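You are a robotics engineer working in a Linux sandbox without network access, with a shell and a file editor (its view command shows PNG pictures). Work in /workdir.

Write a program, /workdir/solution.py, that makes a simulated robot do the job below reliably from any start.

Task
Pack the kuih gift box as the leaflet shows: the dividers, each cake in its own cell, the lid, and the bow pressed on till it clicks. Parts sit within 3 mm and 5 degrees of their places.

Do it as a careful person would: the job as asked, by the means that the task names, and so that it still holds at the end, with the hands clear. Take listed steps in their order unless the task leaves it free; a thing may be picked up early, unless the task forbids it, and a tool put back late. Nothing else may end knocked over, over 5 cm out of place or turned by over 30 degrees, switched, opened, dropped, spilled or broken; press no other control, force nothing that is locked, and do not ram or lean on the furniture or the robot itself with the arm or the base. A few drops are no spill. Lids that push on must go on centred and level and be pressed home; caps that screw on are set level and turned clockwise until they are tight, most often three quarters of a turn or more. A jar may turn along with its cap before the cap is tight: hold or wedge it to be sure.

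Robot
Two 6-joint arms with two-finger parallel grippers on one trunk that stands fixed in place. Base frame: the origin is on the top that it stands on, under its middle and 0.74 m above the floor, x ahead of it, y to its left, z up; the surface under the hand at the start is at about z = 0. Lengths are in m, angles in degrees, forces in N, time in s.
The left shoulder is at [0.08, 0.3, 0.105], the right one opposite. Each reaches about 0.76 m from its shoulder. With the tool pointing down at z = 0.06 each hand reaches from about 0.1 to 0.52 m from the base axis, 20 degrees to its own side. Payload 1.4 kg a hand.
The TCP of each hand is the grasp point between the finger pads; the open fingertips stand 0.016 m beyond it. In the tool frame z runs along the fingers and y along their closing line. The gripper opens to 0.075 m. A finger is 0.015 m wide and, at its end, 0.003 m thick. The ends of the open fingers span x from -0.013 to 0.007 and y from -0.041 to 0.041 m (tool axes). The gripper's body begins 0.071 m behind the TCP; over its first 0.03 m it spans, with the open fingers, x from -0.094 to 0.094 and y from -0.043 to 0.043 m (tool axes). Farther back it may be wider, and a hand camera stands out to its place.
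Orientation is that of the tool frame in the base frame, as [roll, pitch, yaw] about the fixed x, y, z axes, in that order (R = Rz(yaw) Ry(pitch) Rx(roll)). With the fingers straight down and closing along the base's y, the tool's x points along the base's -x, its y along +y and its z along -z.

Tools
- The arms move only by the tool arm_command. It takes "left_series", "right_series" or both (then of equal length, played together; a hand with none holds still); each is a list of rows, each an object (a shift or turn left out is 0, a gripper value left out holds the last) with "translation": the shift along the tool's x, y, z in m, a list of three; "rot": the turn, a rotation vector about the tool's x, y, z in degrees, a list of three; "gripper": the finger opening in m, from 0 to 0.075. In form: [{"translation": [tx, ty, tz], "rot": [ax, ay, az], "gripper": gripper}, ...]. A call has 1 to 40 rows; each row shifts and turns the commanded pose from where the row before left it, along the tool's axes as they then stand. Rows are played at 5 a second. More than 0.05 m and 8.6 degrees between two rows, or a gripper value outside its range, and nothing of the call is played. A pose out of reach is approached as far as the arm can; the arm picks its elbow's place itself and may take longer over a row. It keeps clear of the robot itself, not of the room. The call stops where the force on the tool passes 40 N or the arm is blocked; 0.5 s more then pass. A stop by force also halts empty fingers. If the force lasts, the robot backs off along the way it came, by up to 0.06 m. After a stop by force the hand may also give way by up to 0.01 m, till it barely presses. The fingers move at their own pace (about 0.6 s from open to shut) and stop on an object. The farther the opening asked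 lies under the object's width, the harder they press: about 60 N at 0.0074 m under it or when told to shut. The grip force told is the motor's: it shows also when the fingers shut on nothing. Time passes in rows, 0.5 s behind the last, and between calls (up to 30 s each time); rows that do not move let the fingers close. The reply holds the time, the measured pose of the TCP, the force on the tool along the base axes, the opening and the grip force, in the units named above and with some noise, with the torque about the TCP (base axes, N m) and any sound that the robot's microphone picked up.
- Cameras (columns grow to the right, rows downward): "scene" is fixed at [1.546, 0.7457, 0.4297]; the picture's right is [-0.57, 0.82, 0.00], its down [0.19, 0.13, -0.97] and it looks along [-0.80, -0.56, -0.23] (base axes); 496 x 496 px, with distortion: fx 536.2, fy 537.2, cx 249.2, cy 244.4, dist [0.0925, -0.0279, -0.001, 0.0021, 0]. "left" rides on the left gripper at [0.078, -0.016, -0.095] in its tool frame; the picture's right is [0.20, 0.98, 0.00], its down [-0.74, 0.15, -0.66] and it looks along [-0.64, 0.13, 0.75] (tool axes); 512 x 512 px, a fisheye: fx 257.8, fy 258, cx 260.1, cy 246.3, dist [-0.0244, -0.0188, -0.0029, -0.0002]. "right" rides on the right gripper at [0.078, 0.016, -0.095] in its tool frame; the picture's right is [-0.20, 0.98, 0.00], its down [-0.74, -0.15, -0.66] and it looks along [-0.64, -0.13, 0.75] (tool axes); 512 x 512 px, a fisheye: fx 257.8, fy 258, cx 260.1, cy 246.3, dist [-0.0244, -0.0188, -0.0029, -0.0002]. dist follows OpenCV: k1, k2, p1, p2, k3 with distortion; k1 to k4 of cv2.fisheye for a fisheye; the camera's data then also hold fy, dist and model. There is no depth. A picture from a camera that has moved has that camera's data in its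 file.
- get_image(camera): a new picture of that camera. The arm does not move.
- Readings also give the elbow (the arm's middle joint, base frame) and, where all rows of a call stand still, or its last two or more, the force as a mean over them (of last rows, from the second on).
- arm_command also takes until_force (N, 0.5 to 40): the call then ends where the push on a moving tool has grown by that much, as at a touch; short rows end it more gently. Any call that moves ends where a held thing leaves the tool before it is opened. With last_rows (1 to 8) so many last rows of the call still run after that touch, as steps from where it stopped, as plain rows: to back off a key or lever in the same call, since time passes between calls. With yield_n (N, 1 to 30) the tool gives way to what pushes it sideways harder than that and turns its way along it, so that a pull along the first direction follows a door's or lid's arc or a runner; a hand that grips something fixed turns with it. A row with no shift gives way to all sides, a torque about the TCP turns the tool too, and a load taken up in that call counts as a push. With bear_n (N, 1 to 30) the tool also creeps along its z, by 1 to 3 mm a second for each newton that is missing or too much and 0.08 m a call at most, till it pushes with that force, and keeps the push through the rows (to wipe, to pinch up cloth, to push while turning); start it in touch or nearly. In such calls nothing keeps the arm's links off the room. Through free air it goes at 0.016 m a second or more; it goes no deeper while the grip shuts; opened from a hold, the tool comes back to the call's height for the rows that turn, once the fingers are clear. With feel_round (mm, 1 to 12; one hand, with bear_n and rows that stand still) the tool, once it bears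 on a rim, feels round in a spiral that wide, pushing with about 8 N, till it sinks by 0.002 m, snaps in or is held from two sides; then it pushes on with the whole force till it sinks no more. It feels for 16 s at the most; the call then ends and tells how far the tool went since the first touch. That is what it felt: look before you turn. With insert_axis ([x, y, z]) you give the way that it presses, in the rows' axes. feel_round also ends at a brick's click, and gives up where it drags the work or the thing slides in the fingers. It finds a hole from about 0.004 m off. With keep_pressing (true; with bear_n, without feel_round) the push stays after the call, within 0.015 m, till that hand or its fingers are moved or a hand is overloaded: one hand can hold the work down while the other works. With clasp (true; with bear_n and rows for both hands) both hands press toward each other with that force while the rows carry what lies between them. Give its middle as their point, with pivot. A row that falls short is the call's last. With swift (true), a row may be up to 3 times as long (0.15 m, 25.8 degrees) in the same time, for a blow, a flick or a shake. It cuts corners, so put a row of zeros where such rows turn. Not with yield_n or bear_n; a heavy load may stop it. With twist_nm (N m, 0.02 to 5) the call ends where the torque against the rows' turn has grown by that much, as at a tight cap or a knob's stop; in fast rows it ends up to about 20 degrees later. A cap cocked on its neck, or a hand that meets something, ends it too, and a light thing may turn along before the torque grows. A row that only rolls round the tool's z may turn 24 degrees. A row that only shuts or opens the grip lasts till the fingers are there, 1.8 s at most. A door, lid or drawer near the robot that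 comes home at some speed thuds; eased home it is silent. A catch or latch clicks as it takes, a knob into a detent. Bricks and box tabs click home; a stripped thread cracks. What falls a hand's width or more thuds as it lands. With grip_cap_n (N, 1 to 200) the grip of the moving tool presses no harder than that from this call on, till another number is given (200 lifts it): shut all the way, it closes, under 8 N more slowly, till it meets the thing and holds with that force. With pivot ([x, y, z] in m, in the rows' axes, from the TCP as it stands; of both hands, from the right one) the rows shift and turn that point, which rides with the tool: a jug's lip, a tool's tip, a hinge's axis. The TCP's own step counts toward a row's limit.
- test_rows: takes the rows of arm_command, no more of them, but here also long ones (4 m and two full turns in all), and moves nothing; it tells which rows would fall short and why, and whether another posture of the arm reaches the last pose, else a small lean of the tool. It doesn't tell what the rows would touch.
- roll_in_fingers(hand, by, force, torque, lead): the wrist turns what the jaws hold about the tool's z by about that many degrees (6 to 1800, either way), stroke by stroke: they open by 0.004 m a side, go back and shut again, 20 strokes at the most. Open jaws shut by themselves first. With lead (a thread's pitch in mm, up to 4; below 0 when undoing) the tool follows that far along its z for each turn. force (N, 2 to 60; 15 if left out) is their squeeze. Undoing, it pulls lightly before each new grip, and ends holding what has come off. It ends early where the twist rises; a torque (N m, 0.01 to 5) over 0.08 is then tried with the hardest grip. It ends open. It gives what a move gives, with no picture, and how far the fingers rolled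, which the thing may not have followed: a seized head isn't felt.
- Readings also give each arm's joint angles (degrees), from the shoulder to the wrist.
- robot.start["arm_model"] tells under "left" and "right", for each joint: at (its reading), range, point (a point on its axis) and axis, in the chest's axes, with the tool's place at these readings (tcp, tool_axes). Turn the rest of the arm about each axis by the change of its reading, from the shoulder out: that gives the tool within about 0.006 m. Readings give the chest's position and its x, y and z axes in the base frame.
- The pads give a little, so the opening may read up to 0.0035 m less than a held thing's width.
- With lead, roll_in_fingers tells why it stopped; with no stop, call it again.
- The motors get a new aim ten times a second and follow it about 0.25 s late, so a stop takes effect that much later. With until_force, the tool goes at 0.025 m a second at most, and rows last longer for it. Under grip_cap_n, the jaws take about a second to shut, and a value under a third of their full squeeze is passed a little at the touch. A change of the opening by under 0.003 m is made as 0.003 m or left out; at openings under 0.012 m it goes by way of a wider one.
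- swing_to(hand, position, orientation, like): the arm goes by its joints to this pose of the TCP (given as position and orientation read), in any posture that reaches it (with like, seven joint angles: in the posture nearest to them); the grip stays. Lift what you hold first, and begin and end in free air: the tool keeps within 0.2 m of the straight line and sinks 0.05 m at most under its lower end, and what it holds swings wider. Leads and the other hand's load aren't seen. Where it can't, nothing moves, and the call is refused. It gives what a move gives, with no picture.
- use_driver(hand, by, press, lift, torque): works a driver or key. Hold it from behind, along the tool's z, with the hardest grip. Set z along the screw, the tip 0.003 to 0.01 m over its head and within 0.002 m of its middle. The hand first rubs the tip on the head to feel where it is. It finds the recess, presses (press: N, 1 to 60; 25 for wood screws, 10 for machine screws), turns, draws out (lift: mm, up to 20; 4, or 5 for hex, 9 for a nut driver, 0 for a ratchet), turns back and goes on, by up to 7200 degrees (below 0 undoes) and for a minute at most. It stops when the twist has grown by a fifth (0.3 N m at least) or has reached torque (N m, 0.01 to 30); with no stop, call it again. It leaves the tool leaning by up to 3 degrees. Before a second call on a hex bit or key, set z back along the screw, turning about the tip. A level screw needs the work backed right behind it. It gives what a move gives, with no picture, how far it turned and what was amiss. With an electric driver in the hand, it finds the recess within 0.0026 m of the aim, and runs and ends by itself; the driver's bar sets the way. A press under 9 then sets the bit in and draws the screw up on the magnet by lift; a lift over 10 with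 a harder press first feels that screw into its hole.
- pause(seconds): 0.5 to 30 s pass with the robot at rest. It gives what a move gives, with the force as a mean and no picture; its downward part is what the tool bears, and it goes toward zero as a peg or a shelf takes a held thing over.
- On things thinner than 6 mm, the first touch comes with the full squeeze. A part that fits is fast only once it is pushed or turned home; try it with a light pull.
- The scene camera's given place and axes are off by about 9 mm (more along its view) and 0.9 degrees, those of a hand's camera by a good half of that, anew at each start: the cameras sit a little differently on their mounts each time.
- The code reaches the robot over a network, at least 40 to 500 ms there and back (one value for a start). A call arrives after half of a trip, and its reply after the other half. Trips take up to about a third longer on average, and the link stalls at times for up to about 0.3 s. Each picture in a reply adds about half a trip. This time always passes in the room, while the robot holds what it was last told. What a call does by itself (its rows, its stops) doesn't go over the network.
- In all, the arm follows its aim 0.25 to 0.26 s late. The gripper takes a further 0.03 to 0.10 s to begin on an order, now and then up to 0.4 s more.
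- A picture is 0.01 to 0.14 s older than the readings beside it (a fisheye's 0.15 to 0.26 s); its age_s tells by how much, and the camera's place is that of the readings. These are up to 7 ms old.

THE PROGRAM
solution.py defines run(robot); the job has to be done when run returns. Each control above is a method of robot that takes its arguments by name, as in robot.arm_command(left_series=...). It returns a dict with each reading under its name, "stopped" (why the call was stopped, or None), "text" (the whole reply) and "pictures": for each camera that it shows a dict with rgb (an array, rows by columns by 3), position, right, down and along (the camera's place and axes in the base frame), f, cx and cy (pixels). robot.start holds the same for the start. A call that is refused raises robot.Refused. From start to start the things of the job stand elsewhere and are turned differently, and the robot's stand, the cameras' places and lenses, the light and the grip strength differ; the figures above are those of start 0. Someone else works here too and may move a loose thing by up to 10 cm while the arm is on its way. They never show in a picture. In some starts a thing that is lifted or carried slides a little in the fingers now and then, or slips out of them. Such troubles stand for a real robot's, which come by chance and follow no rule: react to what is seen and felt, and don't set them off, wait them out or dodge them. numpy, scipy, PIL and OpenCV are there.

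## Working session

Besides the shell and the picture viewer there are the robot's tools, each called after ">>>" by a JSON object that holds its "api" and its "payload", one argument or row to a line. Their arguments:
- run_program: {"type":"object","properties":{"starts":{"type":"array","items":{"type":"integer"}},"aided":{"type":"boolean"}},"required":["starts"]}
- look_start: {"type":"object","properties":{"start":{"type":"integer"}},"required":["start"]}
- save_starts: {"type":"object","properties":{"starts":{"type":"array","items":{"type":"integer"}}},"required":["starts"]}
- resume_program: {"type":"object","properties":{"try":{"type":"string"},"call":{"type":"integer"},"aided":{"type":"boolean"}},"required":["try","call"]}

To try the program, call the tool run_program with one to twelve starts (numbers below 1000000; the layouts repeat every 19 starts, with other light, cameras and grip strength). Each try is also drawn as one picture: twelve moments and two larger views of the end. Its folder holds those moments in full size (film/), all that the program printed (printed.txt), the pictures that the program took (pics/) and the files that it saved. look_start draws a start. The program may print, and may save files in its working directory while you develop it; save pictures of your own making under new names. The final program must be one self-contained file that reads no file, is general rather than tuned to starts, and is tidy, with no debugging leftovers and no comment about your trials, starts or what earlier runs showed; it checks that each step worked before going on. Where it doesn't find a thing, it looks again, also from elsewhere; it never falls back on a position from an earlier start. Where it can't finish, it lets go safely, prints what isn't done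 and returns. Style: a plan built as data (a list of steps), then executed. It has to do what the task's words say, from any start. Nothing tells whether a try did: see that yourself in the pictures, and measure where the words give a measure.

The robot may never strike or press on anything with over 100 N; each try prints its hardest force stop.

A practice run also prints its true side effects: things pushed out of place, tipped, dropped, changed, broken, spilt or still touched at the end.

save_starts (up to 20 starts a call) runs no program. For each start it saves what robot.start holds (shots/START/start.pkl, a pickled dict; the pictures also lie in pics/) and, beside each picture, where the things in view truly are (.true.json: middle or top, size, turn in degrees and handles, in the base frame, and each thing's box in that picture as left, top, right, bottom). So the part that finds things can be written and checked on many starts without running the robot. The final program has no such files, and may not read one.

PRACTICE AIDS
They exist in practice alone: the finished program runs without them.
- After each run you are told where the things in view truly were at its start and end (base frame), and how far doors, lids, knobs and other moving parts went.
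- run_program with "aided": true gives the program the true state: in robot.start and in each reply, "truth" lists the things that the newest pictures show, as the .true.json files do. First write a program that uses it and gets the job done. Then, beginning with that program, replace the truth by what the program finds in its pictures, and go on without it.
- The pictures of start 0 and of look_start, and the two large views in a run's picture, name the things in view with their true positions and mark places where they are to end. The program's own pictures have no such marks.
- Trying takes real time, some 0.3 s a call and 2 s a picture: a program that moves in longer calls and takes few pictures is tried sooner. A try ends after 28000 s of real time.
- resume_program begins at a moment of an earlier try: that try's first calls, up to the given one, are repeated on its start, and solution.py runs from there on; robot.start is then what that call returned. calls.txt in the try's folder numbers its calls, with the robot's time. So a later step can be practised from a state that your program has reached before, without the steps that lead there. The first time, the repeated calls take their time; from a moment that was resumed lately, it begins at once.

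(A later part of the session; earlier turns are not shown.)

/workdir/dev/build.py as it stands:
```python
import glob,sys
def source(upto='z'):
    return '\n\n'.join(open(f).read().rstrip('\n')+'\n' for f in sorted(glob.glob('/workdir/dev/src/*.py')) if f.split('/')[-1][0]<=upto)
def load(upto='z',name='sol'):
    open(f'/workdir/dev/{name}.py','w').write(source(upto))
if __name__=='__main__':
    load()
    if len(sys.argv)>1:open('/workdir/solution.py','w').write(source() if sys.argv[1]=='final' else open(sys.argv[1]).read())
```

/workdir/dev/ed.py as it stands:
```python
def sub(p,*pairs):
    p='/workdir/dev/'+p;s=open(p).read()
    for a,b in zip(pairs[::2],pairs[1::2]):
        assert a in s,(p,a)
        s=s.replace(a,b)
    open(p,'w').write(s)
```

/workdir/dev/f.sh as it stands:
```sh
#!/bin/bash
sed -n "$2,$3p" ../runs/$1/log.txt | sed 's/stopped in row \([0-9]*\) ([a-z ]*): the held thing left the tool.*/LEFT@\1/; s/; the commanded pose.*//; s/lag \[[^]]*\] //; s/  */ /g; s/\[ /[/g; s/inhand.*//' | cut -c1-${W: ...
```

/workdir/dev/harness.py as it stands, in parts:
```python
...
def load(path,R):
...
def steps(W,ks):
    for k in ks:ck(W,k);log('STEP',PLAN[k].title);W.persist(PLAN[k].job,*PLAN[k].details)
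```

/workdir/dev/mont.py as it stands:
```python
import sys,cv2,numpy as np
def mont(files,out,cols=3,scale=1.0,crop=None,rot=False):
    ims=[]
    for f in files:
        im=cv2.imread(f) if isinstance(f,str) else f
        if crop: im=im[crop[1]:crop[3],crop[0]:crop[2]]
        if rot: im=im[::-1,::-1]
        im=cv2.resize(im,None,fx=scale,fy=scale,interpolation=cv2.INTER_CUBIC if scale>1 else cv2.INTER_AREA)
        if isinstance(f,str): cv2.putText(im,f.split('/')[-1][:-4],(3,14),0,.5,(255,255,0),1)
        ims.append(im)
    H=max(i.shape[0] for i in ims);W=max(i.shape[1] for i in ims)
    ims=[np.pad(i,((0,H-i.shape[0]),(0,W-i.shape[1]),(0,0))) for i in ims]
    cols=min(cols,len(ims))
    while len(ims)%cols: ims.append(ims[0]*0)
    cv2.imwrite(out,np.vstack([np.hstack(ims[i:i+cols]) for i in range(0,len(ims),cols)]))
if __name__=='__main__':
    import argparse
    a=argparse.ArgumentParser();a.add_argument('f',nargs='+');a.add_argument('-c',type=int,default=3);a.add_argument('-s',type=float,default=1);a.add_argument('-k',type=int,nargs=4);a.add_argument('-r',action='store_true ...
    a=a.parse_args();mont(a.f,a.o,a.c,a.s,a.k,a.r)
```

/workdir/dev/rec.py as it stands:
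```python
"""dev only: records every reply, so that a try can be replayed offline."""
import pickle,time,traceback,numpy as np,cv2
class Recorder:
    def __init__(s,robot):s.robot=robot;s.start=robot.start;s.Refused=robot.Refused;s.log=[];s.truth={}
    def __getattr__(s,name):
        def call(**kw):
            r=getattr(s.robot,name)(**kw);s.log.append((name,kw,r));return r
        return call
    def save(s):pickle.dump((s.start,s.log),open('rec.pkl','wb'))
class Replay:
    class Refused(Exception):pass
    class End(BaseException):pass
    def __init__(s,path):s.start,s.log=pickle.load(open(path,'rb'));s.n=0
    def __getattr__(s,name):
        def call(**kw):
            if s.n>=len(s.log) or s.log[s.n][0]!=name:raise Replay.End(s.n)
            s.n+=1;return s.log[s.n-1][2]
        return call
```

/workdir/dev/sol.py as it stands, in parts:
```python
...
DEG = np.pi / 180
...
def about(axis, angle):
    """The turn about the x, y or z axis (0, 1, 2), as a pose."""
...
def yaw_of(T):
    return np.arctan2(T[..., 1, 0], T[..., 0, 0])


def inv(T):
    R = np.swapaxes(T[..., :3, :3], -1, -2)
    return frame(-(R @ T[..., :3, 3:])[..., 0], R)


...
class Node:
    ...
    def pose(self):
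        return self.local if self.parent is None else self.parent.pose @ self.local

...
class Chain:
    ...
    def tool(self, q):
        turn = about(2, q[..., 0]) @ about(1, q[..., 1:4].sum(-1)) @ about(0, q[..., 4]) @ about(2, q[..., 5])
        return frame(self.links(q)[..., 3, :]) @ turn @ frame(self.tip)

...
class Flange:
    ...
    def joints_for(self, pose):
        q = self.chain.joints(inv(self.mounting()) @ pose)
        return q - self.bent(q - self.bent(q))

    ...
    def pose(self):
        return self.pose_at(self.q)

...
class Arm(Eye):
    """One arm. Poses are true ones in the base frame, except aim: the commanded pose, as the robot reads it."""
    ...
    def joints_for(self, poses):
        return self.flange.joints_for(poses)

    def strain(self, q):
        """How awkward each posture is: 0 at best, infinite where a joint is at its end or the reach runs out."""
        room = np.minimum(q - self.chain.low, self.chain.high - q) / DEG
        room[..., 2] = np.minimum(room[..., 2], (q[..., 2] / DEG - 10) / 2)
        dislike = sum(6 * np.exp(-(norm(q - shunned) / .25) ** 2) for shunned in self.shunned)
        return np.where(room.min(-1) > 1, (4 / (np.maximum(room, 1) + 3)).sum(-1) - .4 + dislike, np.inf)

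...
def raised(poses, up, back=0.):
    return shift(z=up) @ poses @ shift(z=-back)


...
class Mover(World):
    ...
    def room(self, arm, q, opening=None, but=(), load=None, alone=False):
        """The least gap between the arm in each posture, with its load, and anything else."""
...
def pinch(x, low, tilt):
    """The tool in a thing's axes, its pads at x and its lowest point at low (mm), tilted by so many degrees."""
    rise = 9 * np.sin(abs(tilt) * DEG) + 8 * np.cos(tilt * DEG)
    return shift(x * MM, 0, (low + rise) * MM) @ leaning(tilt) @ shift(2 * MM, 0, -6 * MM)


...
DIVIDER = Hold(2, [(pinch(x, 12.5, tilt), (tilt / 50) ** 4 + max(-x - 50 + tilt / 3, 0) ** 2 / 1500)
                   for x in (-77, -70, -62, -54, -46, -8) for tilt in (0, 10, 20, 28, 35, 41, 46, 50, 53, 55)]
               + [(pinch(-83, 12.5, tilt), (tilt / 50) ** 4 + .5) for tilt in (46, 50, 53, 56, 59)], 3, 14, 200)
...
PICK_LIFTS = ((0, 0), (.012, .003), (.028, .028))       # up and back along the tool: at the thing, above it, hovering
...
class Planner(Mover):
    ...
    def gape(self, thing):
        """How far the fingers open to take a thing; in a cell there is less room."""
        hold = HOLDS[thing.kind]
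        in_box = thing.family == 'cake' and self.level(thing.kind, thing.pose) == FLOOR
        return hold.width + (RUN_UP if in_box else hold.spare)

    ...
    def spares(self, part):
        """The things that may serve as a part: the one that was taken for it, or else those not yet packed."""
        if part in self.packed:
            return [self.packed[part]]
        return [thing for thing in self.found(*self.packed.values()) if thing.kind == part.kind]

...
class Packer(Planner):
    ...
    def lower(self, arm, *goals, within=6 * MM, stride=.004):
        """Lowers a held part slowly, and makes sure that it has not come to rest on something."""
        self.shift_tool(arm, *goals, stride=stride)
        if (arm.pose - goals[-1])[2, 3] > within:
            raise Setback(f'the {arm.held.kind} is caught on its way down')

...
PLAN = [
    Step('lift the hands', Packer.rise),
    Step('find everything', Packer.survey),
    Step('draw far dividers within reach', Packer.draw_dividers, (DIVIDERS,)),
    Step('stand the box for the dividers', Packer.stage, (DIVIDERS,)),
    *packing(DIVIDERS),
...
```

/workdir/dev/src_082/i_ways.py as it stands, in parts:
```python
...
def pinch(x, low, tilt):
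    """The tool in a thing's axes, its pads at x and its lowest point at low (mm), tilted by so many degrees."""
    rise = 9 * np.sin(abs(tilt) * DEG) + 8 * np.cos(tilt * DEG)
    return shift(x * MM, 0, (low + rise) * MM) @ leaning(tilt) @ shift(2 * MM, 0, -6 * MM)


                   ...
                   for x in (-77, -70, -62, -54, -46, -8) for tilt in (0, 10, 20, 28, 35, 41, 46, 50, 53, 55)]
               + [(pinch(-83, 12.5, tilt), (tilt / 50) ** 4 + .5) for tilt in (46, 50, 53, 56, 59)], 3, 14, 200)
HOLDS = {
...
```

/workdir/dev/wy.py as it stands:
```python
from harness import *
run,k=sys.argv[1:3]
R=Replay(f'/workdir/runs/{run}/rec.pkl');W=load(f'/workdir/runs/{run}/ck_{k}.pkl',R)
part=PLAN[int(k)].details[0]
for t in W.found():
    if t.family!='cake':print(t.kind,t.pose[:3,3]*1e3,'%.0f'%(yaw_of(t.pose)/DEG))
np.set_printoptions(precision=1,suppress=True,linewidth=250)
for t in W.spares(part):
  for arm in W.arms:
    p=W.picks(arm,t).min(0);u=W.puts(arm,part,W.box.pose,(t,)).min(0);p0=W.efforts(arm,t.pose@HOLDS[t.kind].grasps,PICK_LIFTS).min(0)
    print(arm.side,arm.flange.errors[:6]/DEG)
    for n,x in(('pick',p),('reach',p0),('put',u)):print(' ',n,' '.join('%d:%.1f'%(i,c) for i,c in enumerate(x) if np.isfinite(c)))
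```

>>> {"api": "run_program", "payload": {
  "starts": [116],
  "aided": true
}}

```text
start 116: the program ran to its end; ended at 35 s after 260 calls; force stops 0; side effects: none; picture: runs/083_start116/film.png
truly, at the start (base frame, m): gift box middle [0.315, -0.266, 0.019], turned -40.0 degrees; yellow divider middle [0.115, -0.179, 0.017], turned -11.0 degrees; yellow divider middle [0.121, -0.148, 0.017], turned -11.0 degrees; white divider middle [0.127, -0.117, 0.017], turned -11.0 degrees; white divider middle [0.133, -0.085, 0.017], turned -11.0 degrees; yellow tapioca cake middle [0.552, -0.418, 0.018], turned -82.0 degrees; pink layer cake middle [0.473, -0.369, 0.018], turned -75.0 degrees; blue rice cake middle [0.567, -0.482, 0.018], turned -79.0 degrees; green rice cake middle [0.537, -0.354, 0.018], turned -72.0 degrees; red bean cake middle [0.503, -0.497, 0.017], turned -76.0 degrees; green rice cake middle [0.601, -0.339, 0.018], turned -80.0 degrees; blue rice cake middle [0.632, -0.467, 0.018], turned -73.0 degrees; pink layer cake middle [0.488, -0.433, 0.018], turned -77.0 degrees; yellow tapioca cake middle [0.617, -0.403, 0.018], turned -81.0 degrees; clear lid middle [0.317, 0.087, 0.016], turned 71.0 degrees; ribbon bow middle [0.456, -0.083, 0.018], turned 63.0 degrees
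truly, at the end (base frame, m): gift box middle [0.315, -0.266, 0.019], turned -40.0 degrees; yellow divider middle [0.115, -0.179, 0.017], turned -11.0 degrees; yellow divider middle [0.121, -0.148, 0.017], turned -11.0 degrees; white divider middle [0.127, -0.117, 0.017], turned -11.0 degrees; white divider middle [0.133, -0.085, 0.017], turned -11.0 degrees; yellow tapioca cake middle [0.552, -0.418, 0.018], turned -82.0 degrees; pink layer cake middle [0.473, -0.369, 0.018], turned -75.0 degrees; blue rice cake middle [0.567, -0.482, 0.018], turned -79.0 degrees; green rice cake middle [0.537, -0.354, 0.018], turned -72.0 degrees; red bean cake middle [0.503, -0.497, 0.017], turned -76.0 degrees; green rice cake middle [0.601, -0.339, 0.018], turned -80.0 degrees; blue rice cake middle [0.632, -0.467, 0.018], turned -73.0 degrees; pink layer cake middle [0.488, -0.433, 0.018], turned -77.0 degrees; yellow tapioca cake middle [0.617, -0.403, 0.018], turned -81.0 degrees; clear lid middle [0.317, 0.087, 0.016], turned 71.0 degrees; ribbon bow middle [0.456, -0.083, 0.018], turned 63.0 degrees
```

```bash
cd /workdir/dev; python3 - <<'E'
import pickle,re,numpy as np,collections
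o=pickle.load(open('../runs/083_start116/own.pkl','rb'))
c=collections.Counter(re.sub(r'-?[\d.]+','#',x[4])[:330] for x in o)
for k,v in c.most_common(6):print(v,repr(k))
ok=lambda t:'short' not in t or 'no row' in t.lower()
for x in sorted(o,key=lambda x:x[0])[::9]:print('%.0f'%(x[0]*1e3),int(x[1][0])-x[2],int(x[1][1]),'%.0f'%(x[3]*1e3),x[4][:70].replace('\n',' '))
E
```

```text
77 "right hand would fall short: row # (row #: the arm would meet the robot's body; short by # m and # degrees; no clear posture reaches the last pose from here; it does with the tool turned by [#, #, #] degrees about the base axes)"
59 "right hand would fall short: row # (row #: the arm would meet the robot's body; short by # m and # degrees; no clear posture reaches the last pose from here)"
55 'every row is in reach'
24 "right hand would fall short: row #, # (row #: the arm would meet the robot's body; short by # m and # degrees; no clear posture reaches the last pose from here)"
17 "right hand would fall short: row #, # (row #: the arm would meet the robot's body; short by # m and # degrees; no clear posture reaches the last pose from here; it does with the tool turned by [#, #, #] degrees about the base axes)"
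10 "right hand would fall short: row #, #, #, #, # (row #: the arm would meet the robot's body; short by # m and # degrees; no clear posture reaches the last pose from here)"
-45 -14 0 -10 right hand would fall short: row 8, 9 (row 8: the arm would meet the r
-37 -2 0 -30 right hand would fall short: row 7, 8, 9 (row 7: the arm would meet th
-34 -14 0 -17 right hand would fall short: row 8, 9 (row 8: the arm would meet the r
-31 -4 0 -27 right hand would fall short: row 8, 9 (row 8: the arm would meet the r
-27 -4 1 4 right hand would fall short: row 9 (row 9: the arm would meet the robo
-25 -5 0 -4 right hand would fall short: row 8, 9 (row 8: the arm would meet the r
-24 -11 0 -9 right hand would fall short: row 9 (row 9: the arm would meet the robo
-22 -9 0 -15 right hand would fall short: row 9 (row 9: the arm would meet the robo
-20 -22 0 -9 right hand would fall short: row 9 (row 9: the arm would meet the robo
-18 -3 0 -14 right hand would fall short: row 8, 9 (row 8: the arm would meet the r
-16 -14 0 5 right hand would fall short: row 9 (row 9: the arm would meet the robo
-14 -5 0 6 right hand would fall short: row 9 (row 9: the arm would meet the robo
-13 -5 0 -9 right hand would fall short: row 9 (row 9: the arm would meet the robo
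-13 -5 0 0 right hand would fall short: row 9 (row 9: the arm would meet the robo
-10 -23 0 -10 right hand would fall short: row 9 (row 9: the arm would meet the robo
-8 -23 0 8 right hand would fall short: row 9 (row 9: the arm would meet the robo
-5 -22 0 3 right hand would fall short: row 9 (row 9: the arm would meet the robo
-3 -5 0 33 right hand would fall short: row 9 (row 9: the arm would meet the robo
-1 -11 0 17 right hand would fall short: row 9 (row 9: the arm would meet the robo
2 -4 0 -12 right hand would fall short: row 5 (row 5: the arm would meet the robo
3 -5 0 33 right hand would fall short: row 9 (row 9: the arm would meet the robo
5 -4 0 -9 every row is in reach
8 -11 0 9 every row is in reach
11 -5 0 6 every row is in reach
12 -11 0 13 every row is in reach
15 -11 0 22 every row is in reach
17 -4 0 18 every row is in reach
20 -28 0 29 right hand would fall short: row 5, 6, 9 (row 5: the arm would meet th
22 -5 0 8 every row is in reach
```

```bash
cd /workdir/dev; python3 build.py; cat > t.py <<'E'
from harness import *
R=Replay(f'/workdir/runs/082_start116/rec.pkl')
for k in (4,'fail',5):
    W=load(f'/workdir/runs/082_start116/ck_{k}.pkl',R);print(k,[(t.pose[:2,3]*1e3,round(yaw_of(t.pose)/DEG)) for t in W.things if t.kind in('yellow divider','rack')])
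t=W.spares(PLAN[5].details[0])[0];arm=W.arms[1]
for turn in (0,np.pi):
  for tilt in (-20,-10,0,10,20):
    row=[]
    for x in (-77,-46,-25,-8,8,25,46,62):
        G=about(2,turn)@pinch(x,12.5,tilt);q=arm.joints_for(np.array([raised(t.pose@G,*l) for l in PICK_LIFTS]))
        s=arm.strain(q).max();r=W.room(arm,q,W.gape(t),(t,W.rack),alone=True).min()
        row.append('%4.0f/%3.1f'%(r*1e3,s))
    print('%3.0f %3d'%(turn/DEG,tilt),*row)
E
python3 t.py; python3 mont.py ../runs/082_start116/L0{28,35}.jpg -c 2 -s .7
```

```text
4 [(array([ 132.1, -139.7]), -10), (array([ 123.4, -186.7]), -10), (array([ 129.2, -155.4]), -10)]
fail [(array([ 123.4, -137.2]), -10), (array([ 115. , -183.8]), -10), (array([ 296.5, -292.5]), 141)]
5 [(array([ 123.5, -139.8]), -9), (array([ 115.9, -186.9]), -9), (array([ 296.6, -292.1]), 141)]
  0 -20  -17/0.2   -9/0.2   -3/0.2    7/0.2   17/0.1   21/0.1   21/0.1   14/0.1
  0 -10  -16/0.2  -13/0.2   -6/0.2    3/0.1    8/0.1   18/0.1   19/0.1   19/0.1
  0   0  -17/0.3  -16/0.2  -12/0.2   -5/0.1    4/0.1    9/0.1   17/0.1   17/0.0
  0  10  -14/0.5  -16/0.3  -15/0.2  -11/0.2   -4/0.2    5/0.1   13/0.1   18/0.1
  0  20   -8/inf  -13/0.6  -16/0.4  -15/0.3  -11/0.2   -4/0.2    8/0.1   13/0.1
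180 -20  -16/0.2  -18/0.2  -18/0.2  -16/0.2  -15/0.2  -10/0.2   -1/0.2    9/0.2
180 -10  -12/0.3  -18/0.2  -18/0.2  -17/0.2  -16/0.2  -14/0.2   -7/0.2    1/0.2
180   0   -4/inf  -15/0.4  -16/0.3  -17/0.3  -16/0.2  -16/0.2  -13/0.2   -7/0.2
180  10    8/inf   -7/inf  -12/0.7  -13/0.5  -15/0.4  -15/0.3  -15/0.2  -12/0.2
180  20   18/inf    4/inf   -4/inf   -8/inf  -11/1.1  -13/0.6  -16/0.4  -16/0.3
```

View /workdir/dev/v.png

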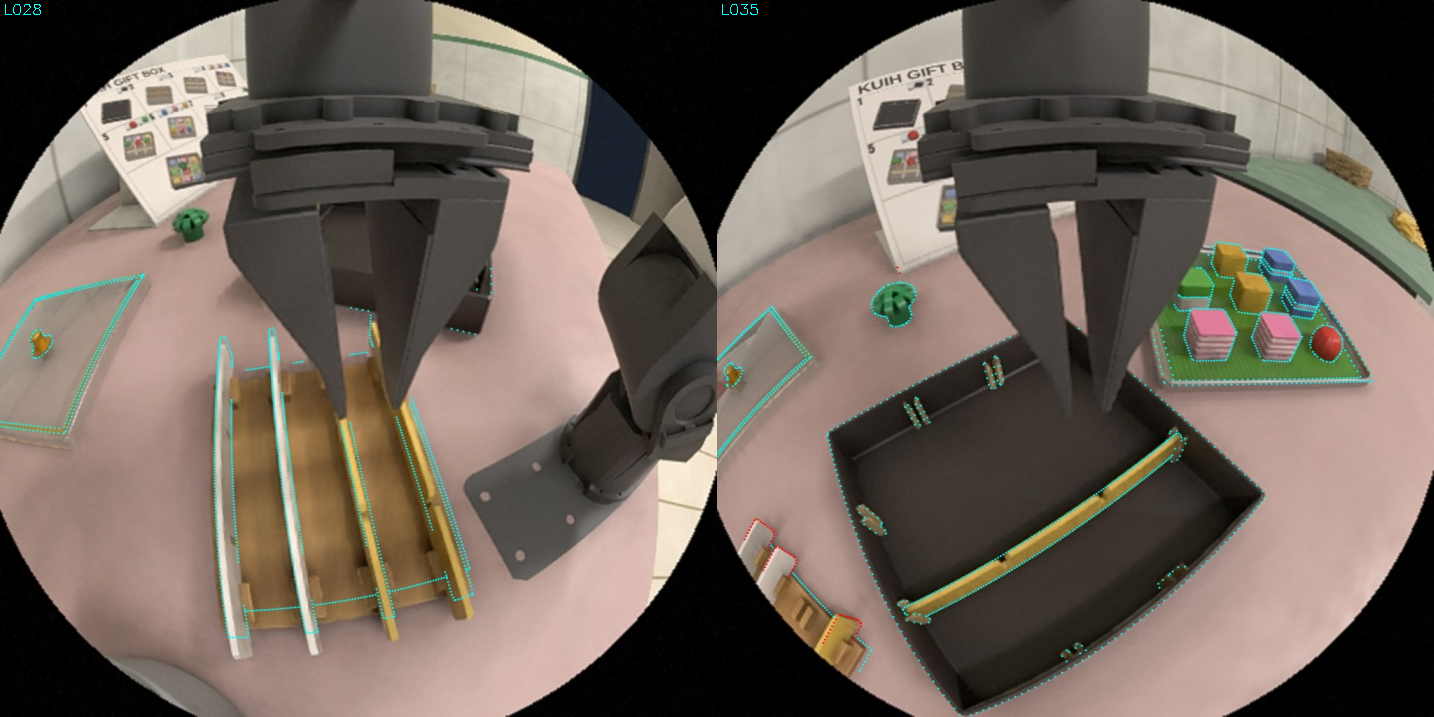

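```bash
cd /workdir/dev; python3 - <<'E'
from ed import sub
sub('src/i_ways.py',"    rise = 9 * np.sin(abs(tilt) * DEG) + 8 * np.cos(tilt * DEG)\n","    rise = (9 if tilt > 0 else 1) * np.sin(tilt * DEG) + 8 * np.cos(tilt * DEG)\n")
sub('src/i_ways.py',"""               + [(pinch(-83, 12.5, tilt)""","""               + [(pinch(12, 12.5, tilt), .5 + abs(tilt) / 40) for tilt in (-20, -10, 0, 10)]
               + [(pinch(-83, 12.5, tilt)""")
E
python3 build.py; python3 wy.py 082_start116 5 | tail -4; W=170 ./lg.sh 082_start120 "^CK 2" 60 | cut -c1-170
```

```text
right [ 0.2  0.6 -0.4  0.6 -0.7 -0.5]
  pick 60:1.3 61:1.1 62:1.1
  reach 0:0.3 1:0.5 10:0.2 11:0.4 20:0.2 21:0.4 22:1.1 30:0.2 31:0.3 32:0.8 40:0.2 41:0.3 42:0.6 50:0.1 51:0.2 52:0.3 53:0.6 60:0.1 61:0.1 62:0.1 63:0.1
  put 2:2.8 4:1.9 5:1.4 6:2.3 10:0.5 11:0.5 12:0.5 13:0.5 14:0.6 15:0.7 16:0.7 20:0.2 21:0.2 22:0.3 23:0.3 24:0.4 25:0.4 26:0.5 30:0.2 31:0.2 32:0.2 33:0.2 34:0.2 35:0.2 36:0.4 40:0.2 41:0.2 42:0.2 43:0.2 44:0.2 45:0.2 46:0.4 47:1.4 50:0.2 51:0.1 52:0.1 53:0.1 54:0.1 55:0.1 56:0.3 57:0.7 60:0.4 61:0.3 62:0.2 63:0.1
CK 2 22
STEP draw far dividers within reach
TUGS 1 [0. 0.2 0. 10.9] 
STAND 4 right [567.1 -124. ] -177 -> [531.1 -88. ] -177 rel 0 13s
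 23 t64 l 10 p [214. 427.1 315.9] F [0.5 0.8 1. ] w74.5 g0.0 
 24 t68 r 15 p [555.9 -218.3 94.1] F [-5.4 -1.2 -1.8] w21.1 g0.1 
look 10 right box:62,90/855/7055/134 
SETBACK the box is not where it was
TUGS 1 [0. 0. 0. 10.3] 
STAND 4 right [536.9 -121.5] -177 -> [524.9 -85.5] -177 rel 0 14s
 26 t84 r 3 p [525.6 -212.8 93.1] F [5.5 1. 1.6] w21.1 g0.1 
look 11 right box:72,95/955/11340/133 
 28 t88 r 7 p [535.7 -211.6 53.8] F [0.1 0.1 0.9] w21.1 g0.0 
look 12 right box:79,92/1025/14486/133 
 30 t91 r 4 p [537.2 -212.6 38.4] F [0.1 0.6 1.6] w21.1 g0.0 
 31 t92 r 3 p [536.5 -214.1 38.3] F [2.4 0.5 0.6] w21.1 g0.0 
 32 t95 r 2 p [535.2 -214.5 36.4] F [-0.4 0.2 0.1] w3.1 g28.0 
 33 t97 r 7 p [526.7 -184.2 37.1] F [4.1 0.1 0.9] w3.1 g27.9 
 34 t98 r 2 p [525.4 -181.8 36.9] F [2.4 -0.3 -0.1] w17.0 g0.0 
 35 t101 r 8 p [524. -181.6 85.7] F [-0.8 0.4 -1.2] w17.0 g0.1 
look 13 right box:79,97/1005/11214/128 
TUGS 0 [0. 0. 0. 10.2] 
CK 3 36
STEP stand the box for the dividers
STAND 4 None 10s
CK 4 36
STEP put in the yellow divider of picture 2
WAY yellow divider left 2.2 tilt 50 at [51.9 -0. 26.9]
 37 t117 r 16 p [240.2 -381.8 317.3] F [1.2 1.1 1.9] w17.0 g0.0 
 38 t122 l 20 p [622.8 134.1 78.2] F [-1.4 1. 0.3] w17.0 g0.0 
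look 14 left yd:82,78/150/1130/109 
 40 t125 l 6 p [639.7 130.3 45.7] F [-3.1 1.5 0.4] w17.0 g0.0 
look 15 left yd:95,76/136/1677/108 
 42 t128 l 4 p [642.2 131.1 32.7] F [-2.7 0.3 1.3] w17.0 g0.1 
 43 t129 l 3 p [642.3 132.2 31.9] F [-3.6 0.9 -0. ] w17.0 g0.0 
 44 t131 l 3 p [643.8 132.7 31.4] F [-5.7 1.6 0.3] w17.0 g0.1 
 45 t132 l 2 p [643.9 133.1 31.5] F [-1.1 -0. -0. ] w2.0 g54.9 
 46 t135 l 8 p [643.2 134.3 77.6] F [-7.4 2.6 -2.3] w2.0 g55.1 
look 16 left yd:91,97/94/777/104 inhand [-14.9 0.1 55.6 163.4 -0.1 -75.4]
 48 t138 l 4 p [641.8 134.9 116. ] F [-3.1 0.8 -2.6] w2.0 g55.0 
 49 t142 l 17 p [479.2 -125.5 80.5] F [-1.9 3.1 -0.8] w2.0 g54.9 
look 17 left yd:77,91/96/800/108 box:71,91/1095/35406/136 inhand [-14.8 0.1 55.5 163.4 -0.1 -75.3]
 51 t146 l 6 p [469.9 -126.6 72.2] F [-4.6 6.1 -0.7] w2.0 g55.8 
look 18 left yd:72,92/100/812/110 box:69,91/1005/30760/136 inhand [-14.7 0.1 55.5 163.4 -0. -75.4]
 53 t149 l 3 p [469.7 -128. 72.7] F [-0.6 0.1 -0.3] w2.0 g55.1 
 54 t150 l 3 p [471.8 -125.3 67. ] F [3.9 -6.4 0.6] w2.0 g54.9 
 55 t152 l 3 p [470.8 -126.4 72.7] F [-3.9 7. -2.1] w2.0 g55.1 
 56 t153 l 3 p [470.7 -125.8 67.6] F [2.5 -3.8 0.4] w2.0 g55.3 
look 19 left yd:83,93/96/809/110 box:72,93/1030/33679/138 inhand [-14.6 0.1 55.4 163.4 -0. -75.5]
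 58 t156 l 3 p [471.7 -125.6 68.5] F [-0.4 1.2 -0.4] w2.0 g54.7 
SETBACK the way is out of reach
 59 t158 l 4 p [471.7 -125.6 68.5] F [-0.1 0.7 -0.2] w2.0 g55.2 
SETBACK the way is out of reach
 60 t160 l 4 p [471.7 -125.7 68.5] F [-0.4 0.6 -0.1] w2.0 g54.4 
SETBACK the way is out of reach
 61 t161 l 4 p [471.7 -125.7 68.5] F [-0.2 0.7 -0.2] w2.0 g54.3 
SETBACK the way is out of reach
 62 t163 l 4 p [471.7 -125.7 68.5] F [-0.3 0.3 -0.4] w2.0 g55.1 
SETBACK the way is out of reach
 63 t165 l 4 p [471.7 -125.6 68.5] F [-0.3 0.6 -0. ] w2.0 g55.5 
SETBACK the way is out of reach
```

```bash
cd /workdir/dev; cat > t.py <<'E'
from harness import *
run,k=sys.argv[1:3]
R=Replay(f'/workdir/runs/{run}/rec.pkl');W=load(f'/workdir/runs/{run}/ck_{k}.pkl',R);R.n=CFG['base'];CFG.update(base=0,out='/tmp/rp',draw=False)
DIVIDER.grasps=np.delete(DIVIDER.grasps,[60,61,62,63],1);DIVIDER.costs=np.delete(DIVIDER.costs,[60,61,62,63])
ol=Arm.line;n=0
def line(a,*g,**kw):
    global n
    print(R.n,traceback.extract_stack()[-3].name,traceback.extract_stack()[-2].name,'q',a.q/DEG,'->',a.joints_for(g[-1]@inv(a.tool.local))/DEG)
    try:return ol(a,*g,**kw)
    except Setback:
        n+=1
        if n>1:print(a.chain.low/DEG,a.chain.high/DEG);raise Replay.End()
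        raise
Arm.line=line
try:steps(W,[int(k)])
except (Replay.End,Setback) as e:print('end',e)
E
python3 t.py 082_start120 4 | tail -14; grep -h "^WAY.*div\|^STAND" ../runs/0[67]*_start{6,25,101}/log.txt | cut -c1-90
```

```text
42 seize settle q [-18.1  44.5  61.8  23.2  -7.4  -3.7] -> [-17.9  44.7  61.4  23.3  -7.4  -3.6]
43 seize settle q [-18.   44.5  61.8  23.2  -7.3  -3.5] -> [-17.9  44.7  61.4  23.3  -7.4  -3.6]
45 back_off shift_tool q [-17.9  44.9  61.3  23.3  -7.3  -3.5] -> [-17.9  42.5  53.9  33.1  -7.3  -3.5]
50 slot_divider shift_tool q [-53.8  59.6  19.   67.3 -38.3 -41.4] -> [-53.7  63.7  10.9  74.9 -35.4 -43.8]
52 slot_divider settle q [-53.7  63.9  10.3  75.4 -35.5 -44. ] -> [-53.5  62.8  13.3  73.4 -35.4 -43.7]
53 slot_divider settle q [-53.6  63.8  10.5  75.  -35.6 -43.8] -> [-53.3  62.8  13.3  73.4 -35.4 -43.7]
54 slot_divider settle q [-53.2  62.8  13.6  73.1 -35.3 -43.7] -> [-53.3  62.9  13.2  73.5 -35.4 -43.7]
55 slot_divider settle q [-53.5  62.9  12.4  74.  -35.3 -43.7] -> [-53.5  62.9  13.1  73.5 -35.4 -43.7]
57 slot_divider settle q [-53.4  62.7  13.7  73.2 -35.4 -43.8] -> [-53.5  62.8  13.5  73.2 -35.5 -43.8]
58 slot_divider shift_tool q [-53.5  62.8  13.4  73.2 -35.3 -43.8] -> [-52.6  69.6   0.   79.2 -35.  -42.8]
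Setback: the way is out of reach
59 back_off shift_tool q [-53.5  62.8  13.4  73.2 -35.3 -43.8] -> [-55.2  63.9   0.   86.5 -36.1 -45.6]
[-173.   -88.   -11.8  -74.2  -88.  -118. ] [148.  118.  161.2 101.8  88.  118. ]
end 
STAND 4 right [ 555.  -121.6] -177 -> [459.   -1.6] -177 rel 0 21s
STAND 4 None 0s
WAY yellow divider left 1.1 tilt 35 at [51.1 -0.  28. ]
WAY yellow divider left 0.9 tilt 35 at [51.1 -0.  28. ]
WAY yellow divider left 0.9 tilt 35 at [51.1 -0.  28. ]
WAY yellow divider left 1.0 tilt 41 at [51.4 -0.  27.7]
WAY white divider left 1.3 tilt 35 at [59.1 -0.  28. ]
WAY white divider left 0.3 tilt 35 at [64.1 -0.5 24.2]
WAY white divider left 2.1 tilt 41 at [51.4 -0.  27.7]
STAND 11 right [466.  -24.7] -178 -> [490.   47.3] -178 rel 0 20s
STAND 11 None 15sgrep: ../runs/0[67]*_start6/log.txt: No such file or directory
grep: ../runs/0[67]*_start101/log.txt: No such file or directory
```

```bash
cd /workdir/dev; grep -n "^CK 1[012]\|^SETBACK\|^WAY.*cake\|^SITS.*cake\|^STAND" ../runs/082_start117/log.txt | cut -c1-100 | tail -32; n=$(grep -n "^CK 11" ../runs/082_start117/log.txt | cut -d: -f1); W=190 ./f.sh 082_start117 $n $((n+62))
```

```text
242:CK 10 200
244:WAY yellow cake left 1.5 tilt 20 at [ 3.9 -0.  21.5]
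263:SITS yellow cake True [-0.8 -0.2 -0.1] 0.1 0.1
264:CK 11 218
266:WAY pink cake left 0.9 tilt 12 at [ 3.2 -0.  21.1]
285:SITS pink cake True [-0.1  0.8  0.1] 0.1 -0.0
286:CK 12 236
288:WAY blue cake left 1.6 tilt 28 at [ 4.6 -0.  21.6]
299:SETBACK the arm was stopped on its way
305:WAY blue cake None
306:STAND 9 None 1s
307:WAY blue cake None
308:SETBACK there is no way to take the blue cake to its place
315:WAY blue cake left 7.5 tilt 42 at [-0.  -5.5 28.1]
319:SETBACK the blue cake is not where it was
320:WAY blue cake None
321:STAND 9 left [302.4 153.1] -110 -> [326.4 201.1] -95 rel 0 30s
332:WAY blue cake left 1.4 tilt 12 at [ 3.2 -0.  21.1]
335:SETBACK the blue cake is not seen
344:WAY blue cake None
345:STAND 9 None 1s
346:WAY blue cake None
347:SETBACK there is no way to take the blue cake to its place
356:WAY blue cake None
357:STAND 9 None 1s
358:WAY blue cake None
359:SETBACK there is no way to take the blue cake to its place
364:WAY blue cake None
365:STAND 9 None 1s
366:WAY blue cake None
367:SETBACK there is no way to take the blue cake to its place
368:SETBACK too many setbacks
CK 11 218
STEP put in the pink cake of picture 4
WAY pink cake left 0.9 tilt 12 at [3.2 -0. 21.1]
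 219 t449 l 16 p [220.5 11.6 79. ] F [-0.7 1.9 -0.8] w50.2 g0.2 miss [-0.3 0.7 -1.4] 0.2
look 69 left pc:79,100/214/3069/125 
 221 t453 l 7 p [218.5 4.7 40.6] F [1.1 0.5 0. ] w50.2 g0.1 miss [-0.7 -0.9 0.7] 0.4
look 70 left pc:91,95/268/4832/128 
 223 t456 l 4 p [218.4 5.2 24.6] F [-0.5 1.2 0.8] w50.2 g0.0 miss [0.3 0.6 -0.4] 0.2
 224 t457 l 2 p [218.8 4.5 24.1] F [0.4 -0.9 0.5] w39.2 g0.0 
 225 t460 l 5 p [218.4 5.4 23.9] F [0. 0.3 0.6] w29.7 g1.9 
 226 t462 l 8 p [217.9 5.2 73.9] F [-0.3 0.7 -2.1] w29.4 g1.5 miss [0.1 0.1 -0. ] 0.4
look 71 left pc:95,100/140/4261/140 
 228 t467 l 16 p [356.1 131.3 75.9] F [-3.7 1.3 -1.9] w29.4 g2.2 miss [-0.3 -1.9 -0.2] 0.4
look 72 left pc:85,100/144/4224/126 box:77,93/2925/27057/117 
 230 t470 l 2 p [355.6 132.4 66.6] F [0.4 -0.3 1.1] w29.4 g1.8 miss [-0.8 -1.1 0.4] 0.2
look 73 left pc:84,100/144/4228/126 box:75,94/2965/29672/116 
 232 t473 l 7 p [356.2 133.1 30.4] F [0.1 0.9 1.2] w29.4 g1.6 miss [-0.3 -0.4 0.2] 0.3
 233 t474 l 3 p [356.9 133.1 27.2] F [0.7 -0.6 1.2] w29.4 g0.9 miss [0.6 -0.3 -0. ] 0.2
 234 t476 l 2 p [356.9 133.1 26.7] F [-1.7 0.7 0.2] w40.5 g0.1 
 235 t478 l 8 p [356.9 133.2 75.8] F [-3.7 2.9 -2.7] w40.5 g0.1 miss [-0.3 -0.3 -0.9] 0.1
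look 74 left pc:99,97/186/2216/181 box:79,93/3090/30220/122 
SITS pink cake True [-0.1 0.8 0.1] 0.1 -0.0
CK 12 236
STEP put in the blue cake of picture 4
WAY blue cake left 1.6 tilt 28 at [4.6 -0. 21.6]
 237 t484 l 16 p [143.5 -31.2 78.9] F [0.9 -2. 0.3] w50.5 g0.1 miss [-0.4 -0.4 0.5] 0.3
look 75 left bc:99,97/292/3224/110 
 239 t487 l 7 p [140.4 -43.1 40.2] F [0.3 1. 1.5] w50.5 g0.0 miss [-0.1 -0.8 -0.1] 0.3
look 76 left bc:99,96/404/4849/112 
 241 t489 l 4 p [139.6 -44.1 25.7] F [0.3 0.4 1.8] w50.5 g0.1 miss [-0.5 -0.5 0.1] 0.3
 242 t491 l 2 p [139.1 -44.1 25.7] F [0.2 0.7 0. ] w39.4 g0.0 
 243 t493 l 5 p [139.8 -44.4 24.7] F [-0.3 0.9 0.4] w29.7 g1.3 
 244 t495 l 8 p [138.9 -43.4 72.4] F [0.5 1.3 -3.6] w29.7 g1.0 miss [-0.4 1. -2.4] 0.4
look 77 left bc:94,99/222/3483/114 
 246 t501 l 19 p [370.2 171.6 77.8] F [0.5 -0.3 -0.2] w23.2 g0.1 LEFT@16
SETBACK the arm was stopped on its way
 247 t502 l 4 p [370.3 171.7 77.8] F [-0.2 0. 0.1] w23.2 g0.1 
 248 t505 l 10 p [394. 163.4 106.9] F [-3. 2. -2.1] w23.2 g0.1 miss [0.4 -0.9 -0.5] 0.3
look 78 left bc:15,22/220/2366/0 MISSED pc,bc 
 250 t509 l 10 p [374.8 183.7 118.8] F [4.5 -1.9 1.6] w23.2 g0.1 miss [0.5 1. 0.6] 0.1
look 79 left bc:45,69/132/1639/109 MISSED pc 
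WAY blue cake None
STAND 9 None 1s
WAY blue cake None
SETBACK there is no way to take the blue cake to its place
 252 t513 l 4 p [347.4 128.3 108.8] F [2.8 -0.9 0.7] w23.2 g0.1 miss [-0. 0.1 0.8] 0.2
look 80 left bc:34,54/166/1920/109 MISSED pc 
 254 t517 l 8 p [377.1 108.9 104.1] F [-3.6 3. -1.7] w23.2 g0.0 miss [-0. 0.2 -0.7] 0.5
look 81 left bc:38,48/250/1636/105 MISSED pc 
 256 t521 l 8 p [314.6 158.4 106.1] F [1.9 -1.4 1.5] w23.2 g0.2 miss [0.7 0.7 0.4] 0.2
look 82 left box:76,84/2735/20008/130 MISSED pc,bc 
WAY blue cake left 7.5 tilt 42 at [-0. -5.5 28.1]
 258 t526 l 13 p [364.6 139. 82.3] F [-4.3 -0.3 -1.1] w50.2 g0.1 miss [-0.4 -0.3 -0.6] 0.3
 259 t528 l 2 p [365. 139.5 82.5] F [-0.7 -0.5 -0.2] w39.4 g0.1 
look 83 left bc:12,15/150/1281/60 MISSED pc,yc 
SETBACK the blue cake is not where it was
WAY blue cake None
STAND 9 left [302.4 153.1] -110 -> [326.4 201.1] -95 rel 0 30s
 261 t563 l 19 p [325.6 242.1 94.4] F [2.4 -0.8 1.8] w21.3 g0.1 miss [0.2 0. 0.9] 0.3
look 84 left box:69,82/2345/19819/119 MISSED pc,bc 
 263 t566 l 7 p [330.7 240.7 53.2] F [0.9 0.7 1.1] w21.3 g0.2 miss [0.2 -0.6 0.1] 0.1
look 85 left box:64,82/2430/24528/118 MISSED pc,bc 
 265 t570 l 4 p [330.6 240.5 38.6] F [-0.1 1.3 1.1] w21.3 g0.0 miss [-0.3 0.2 0.5] 0.4
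```

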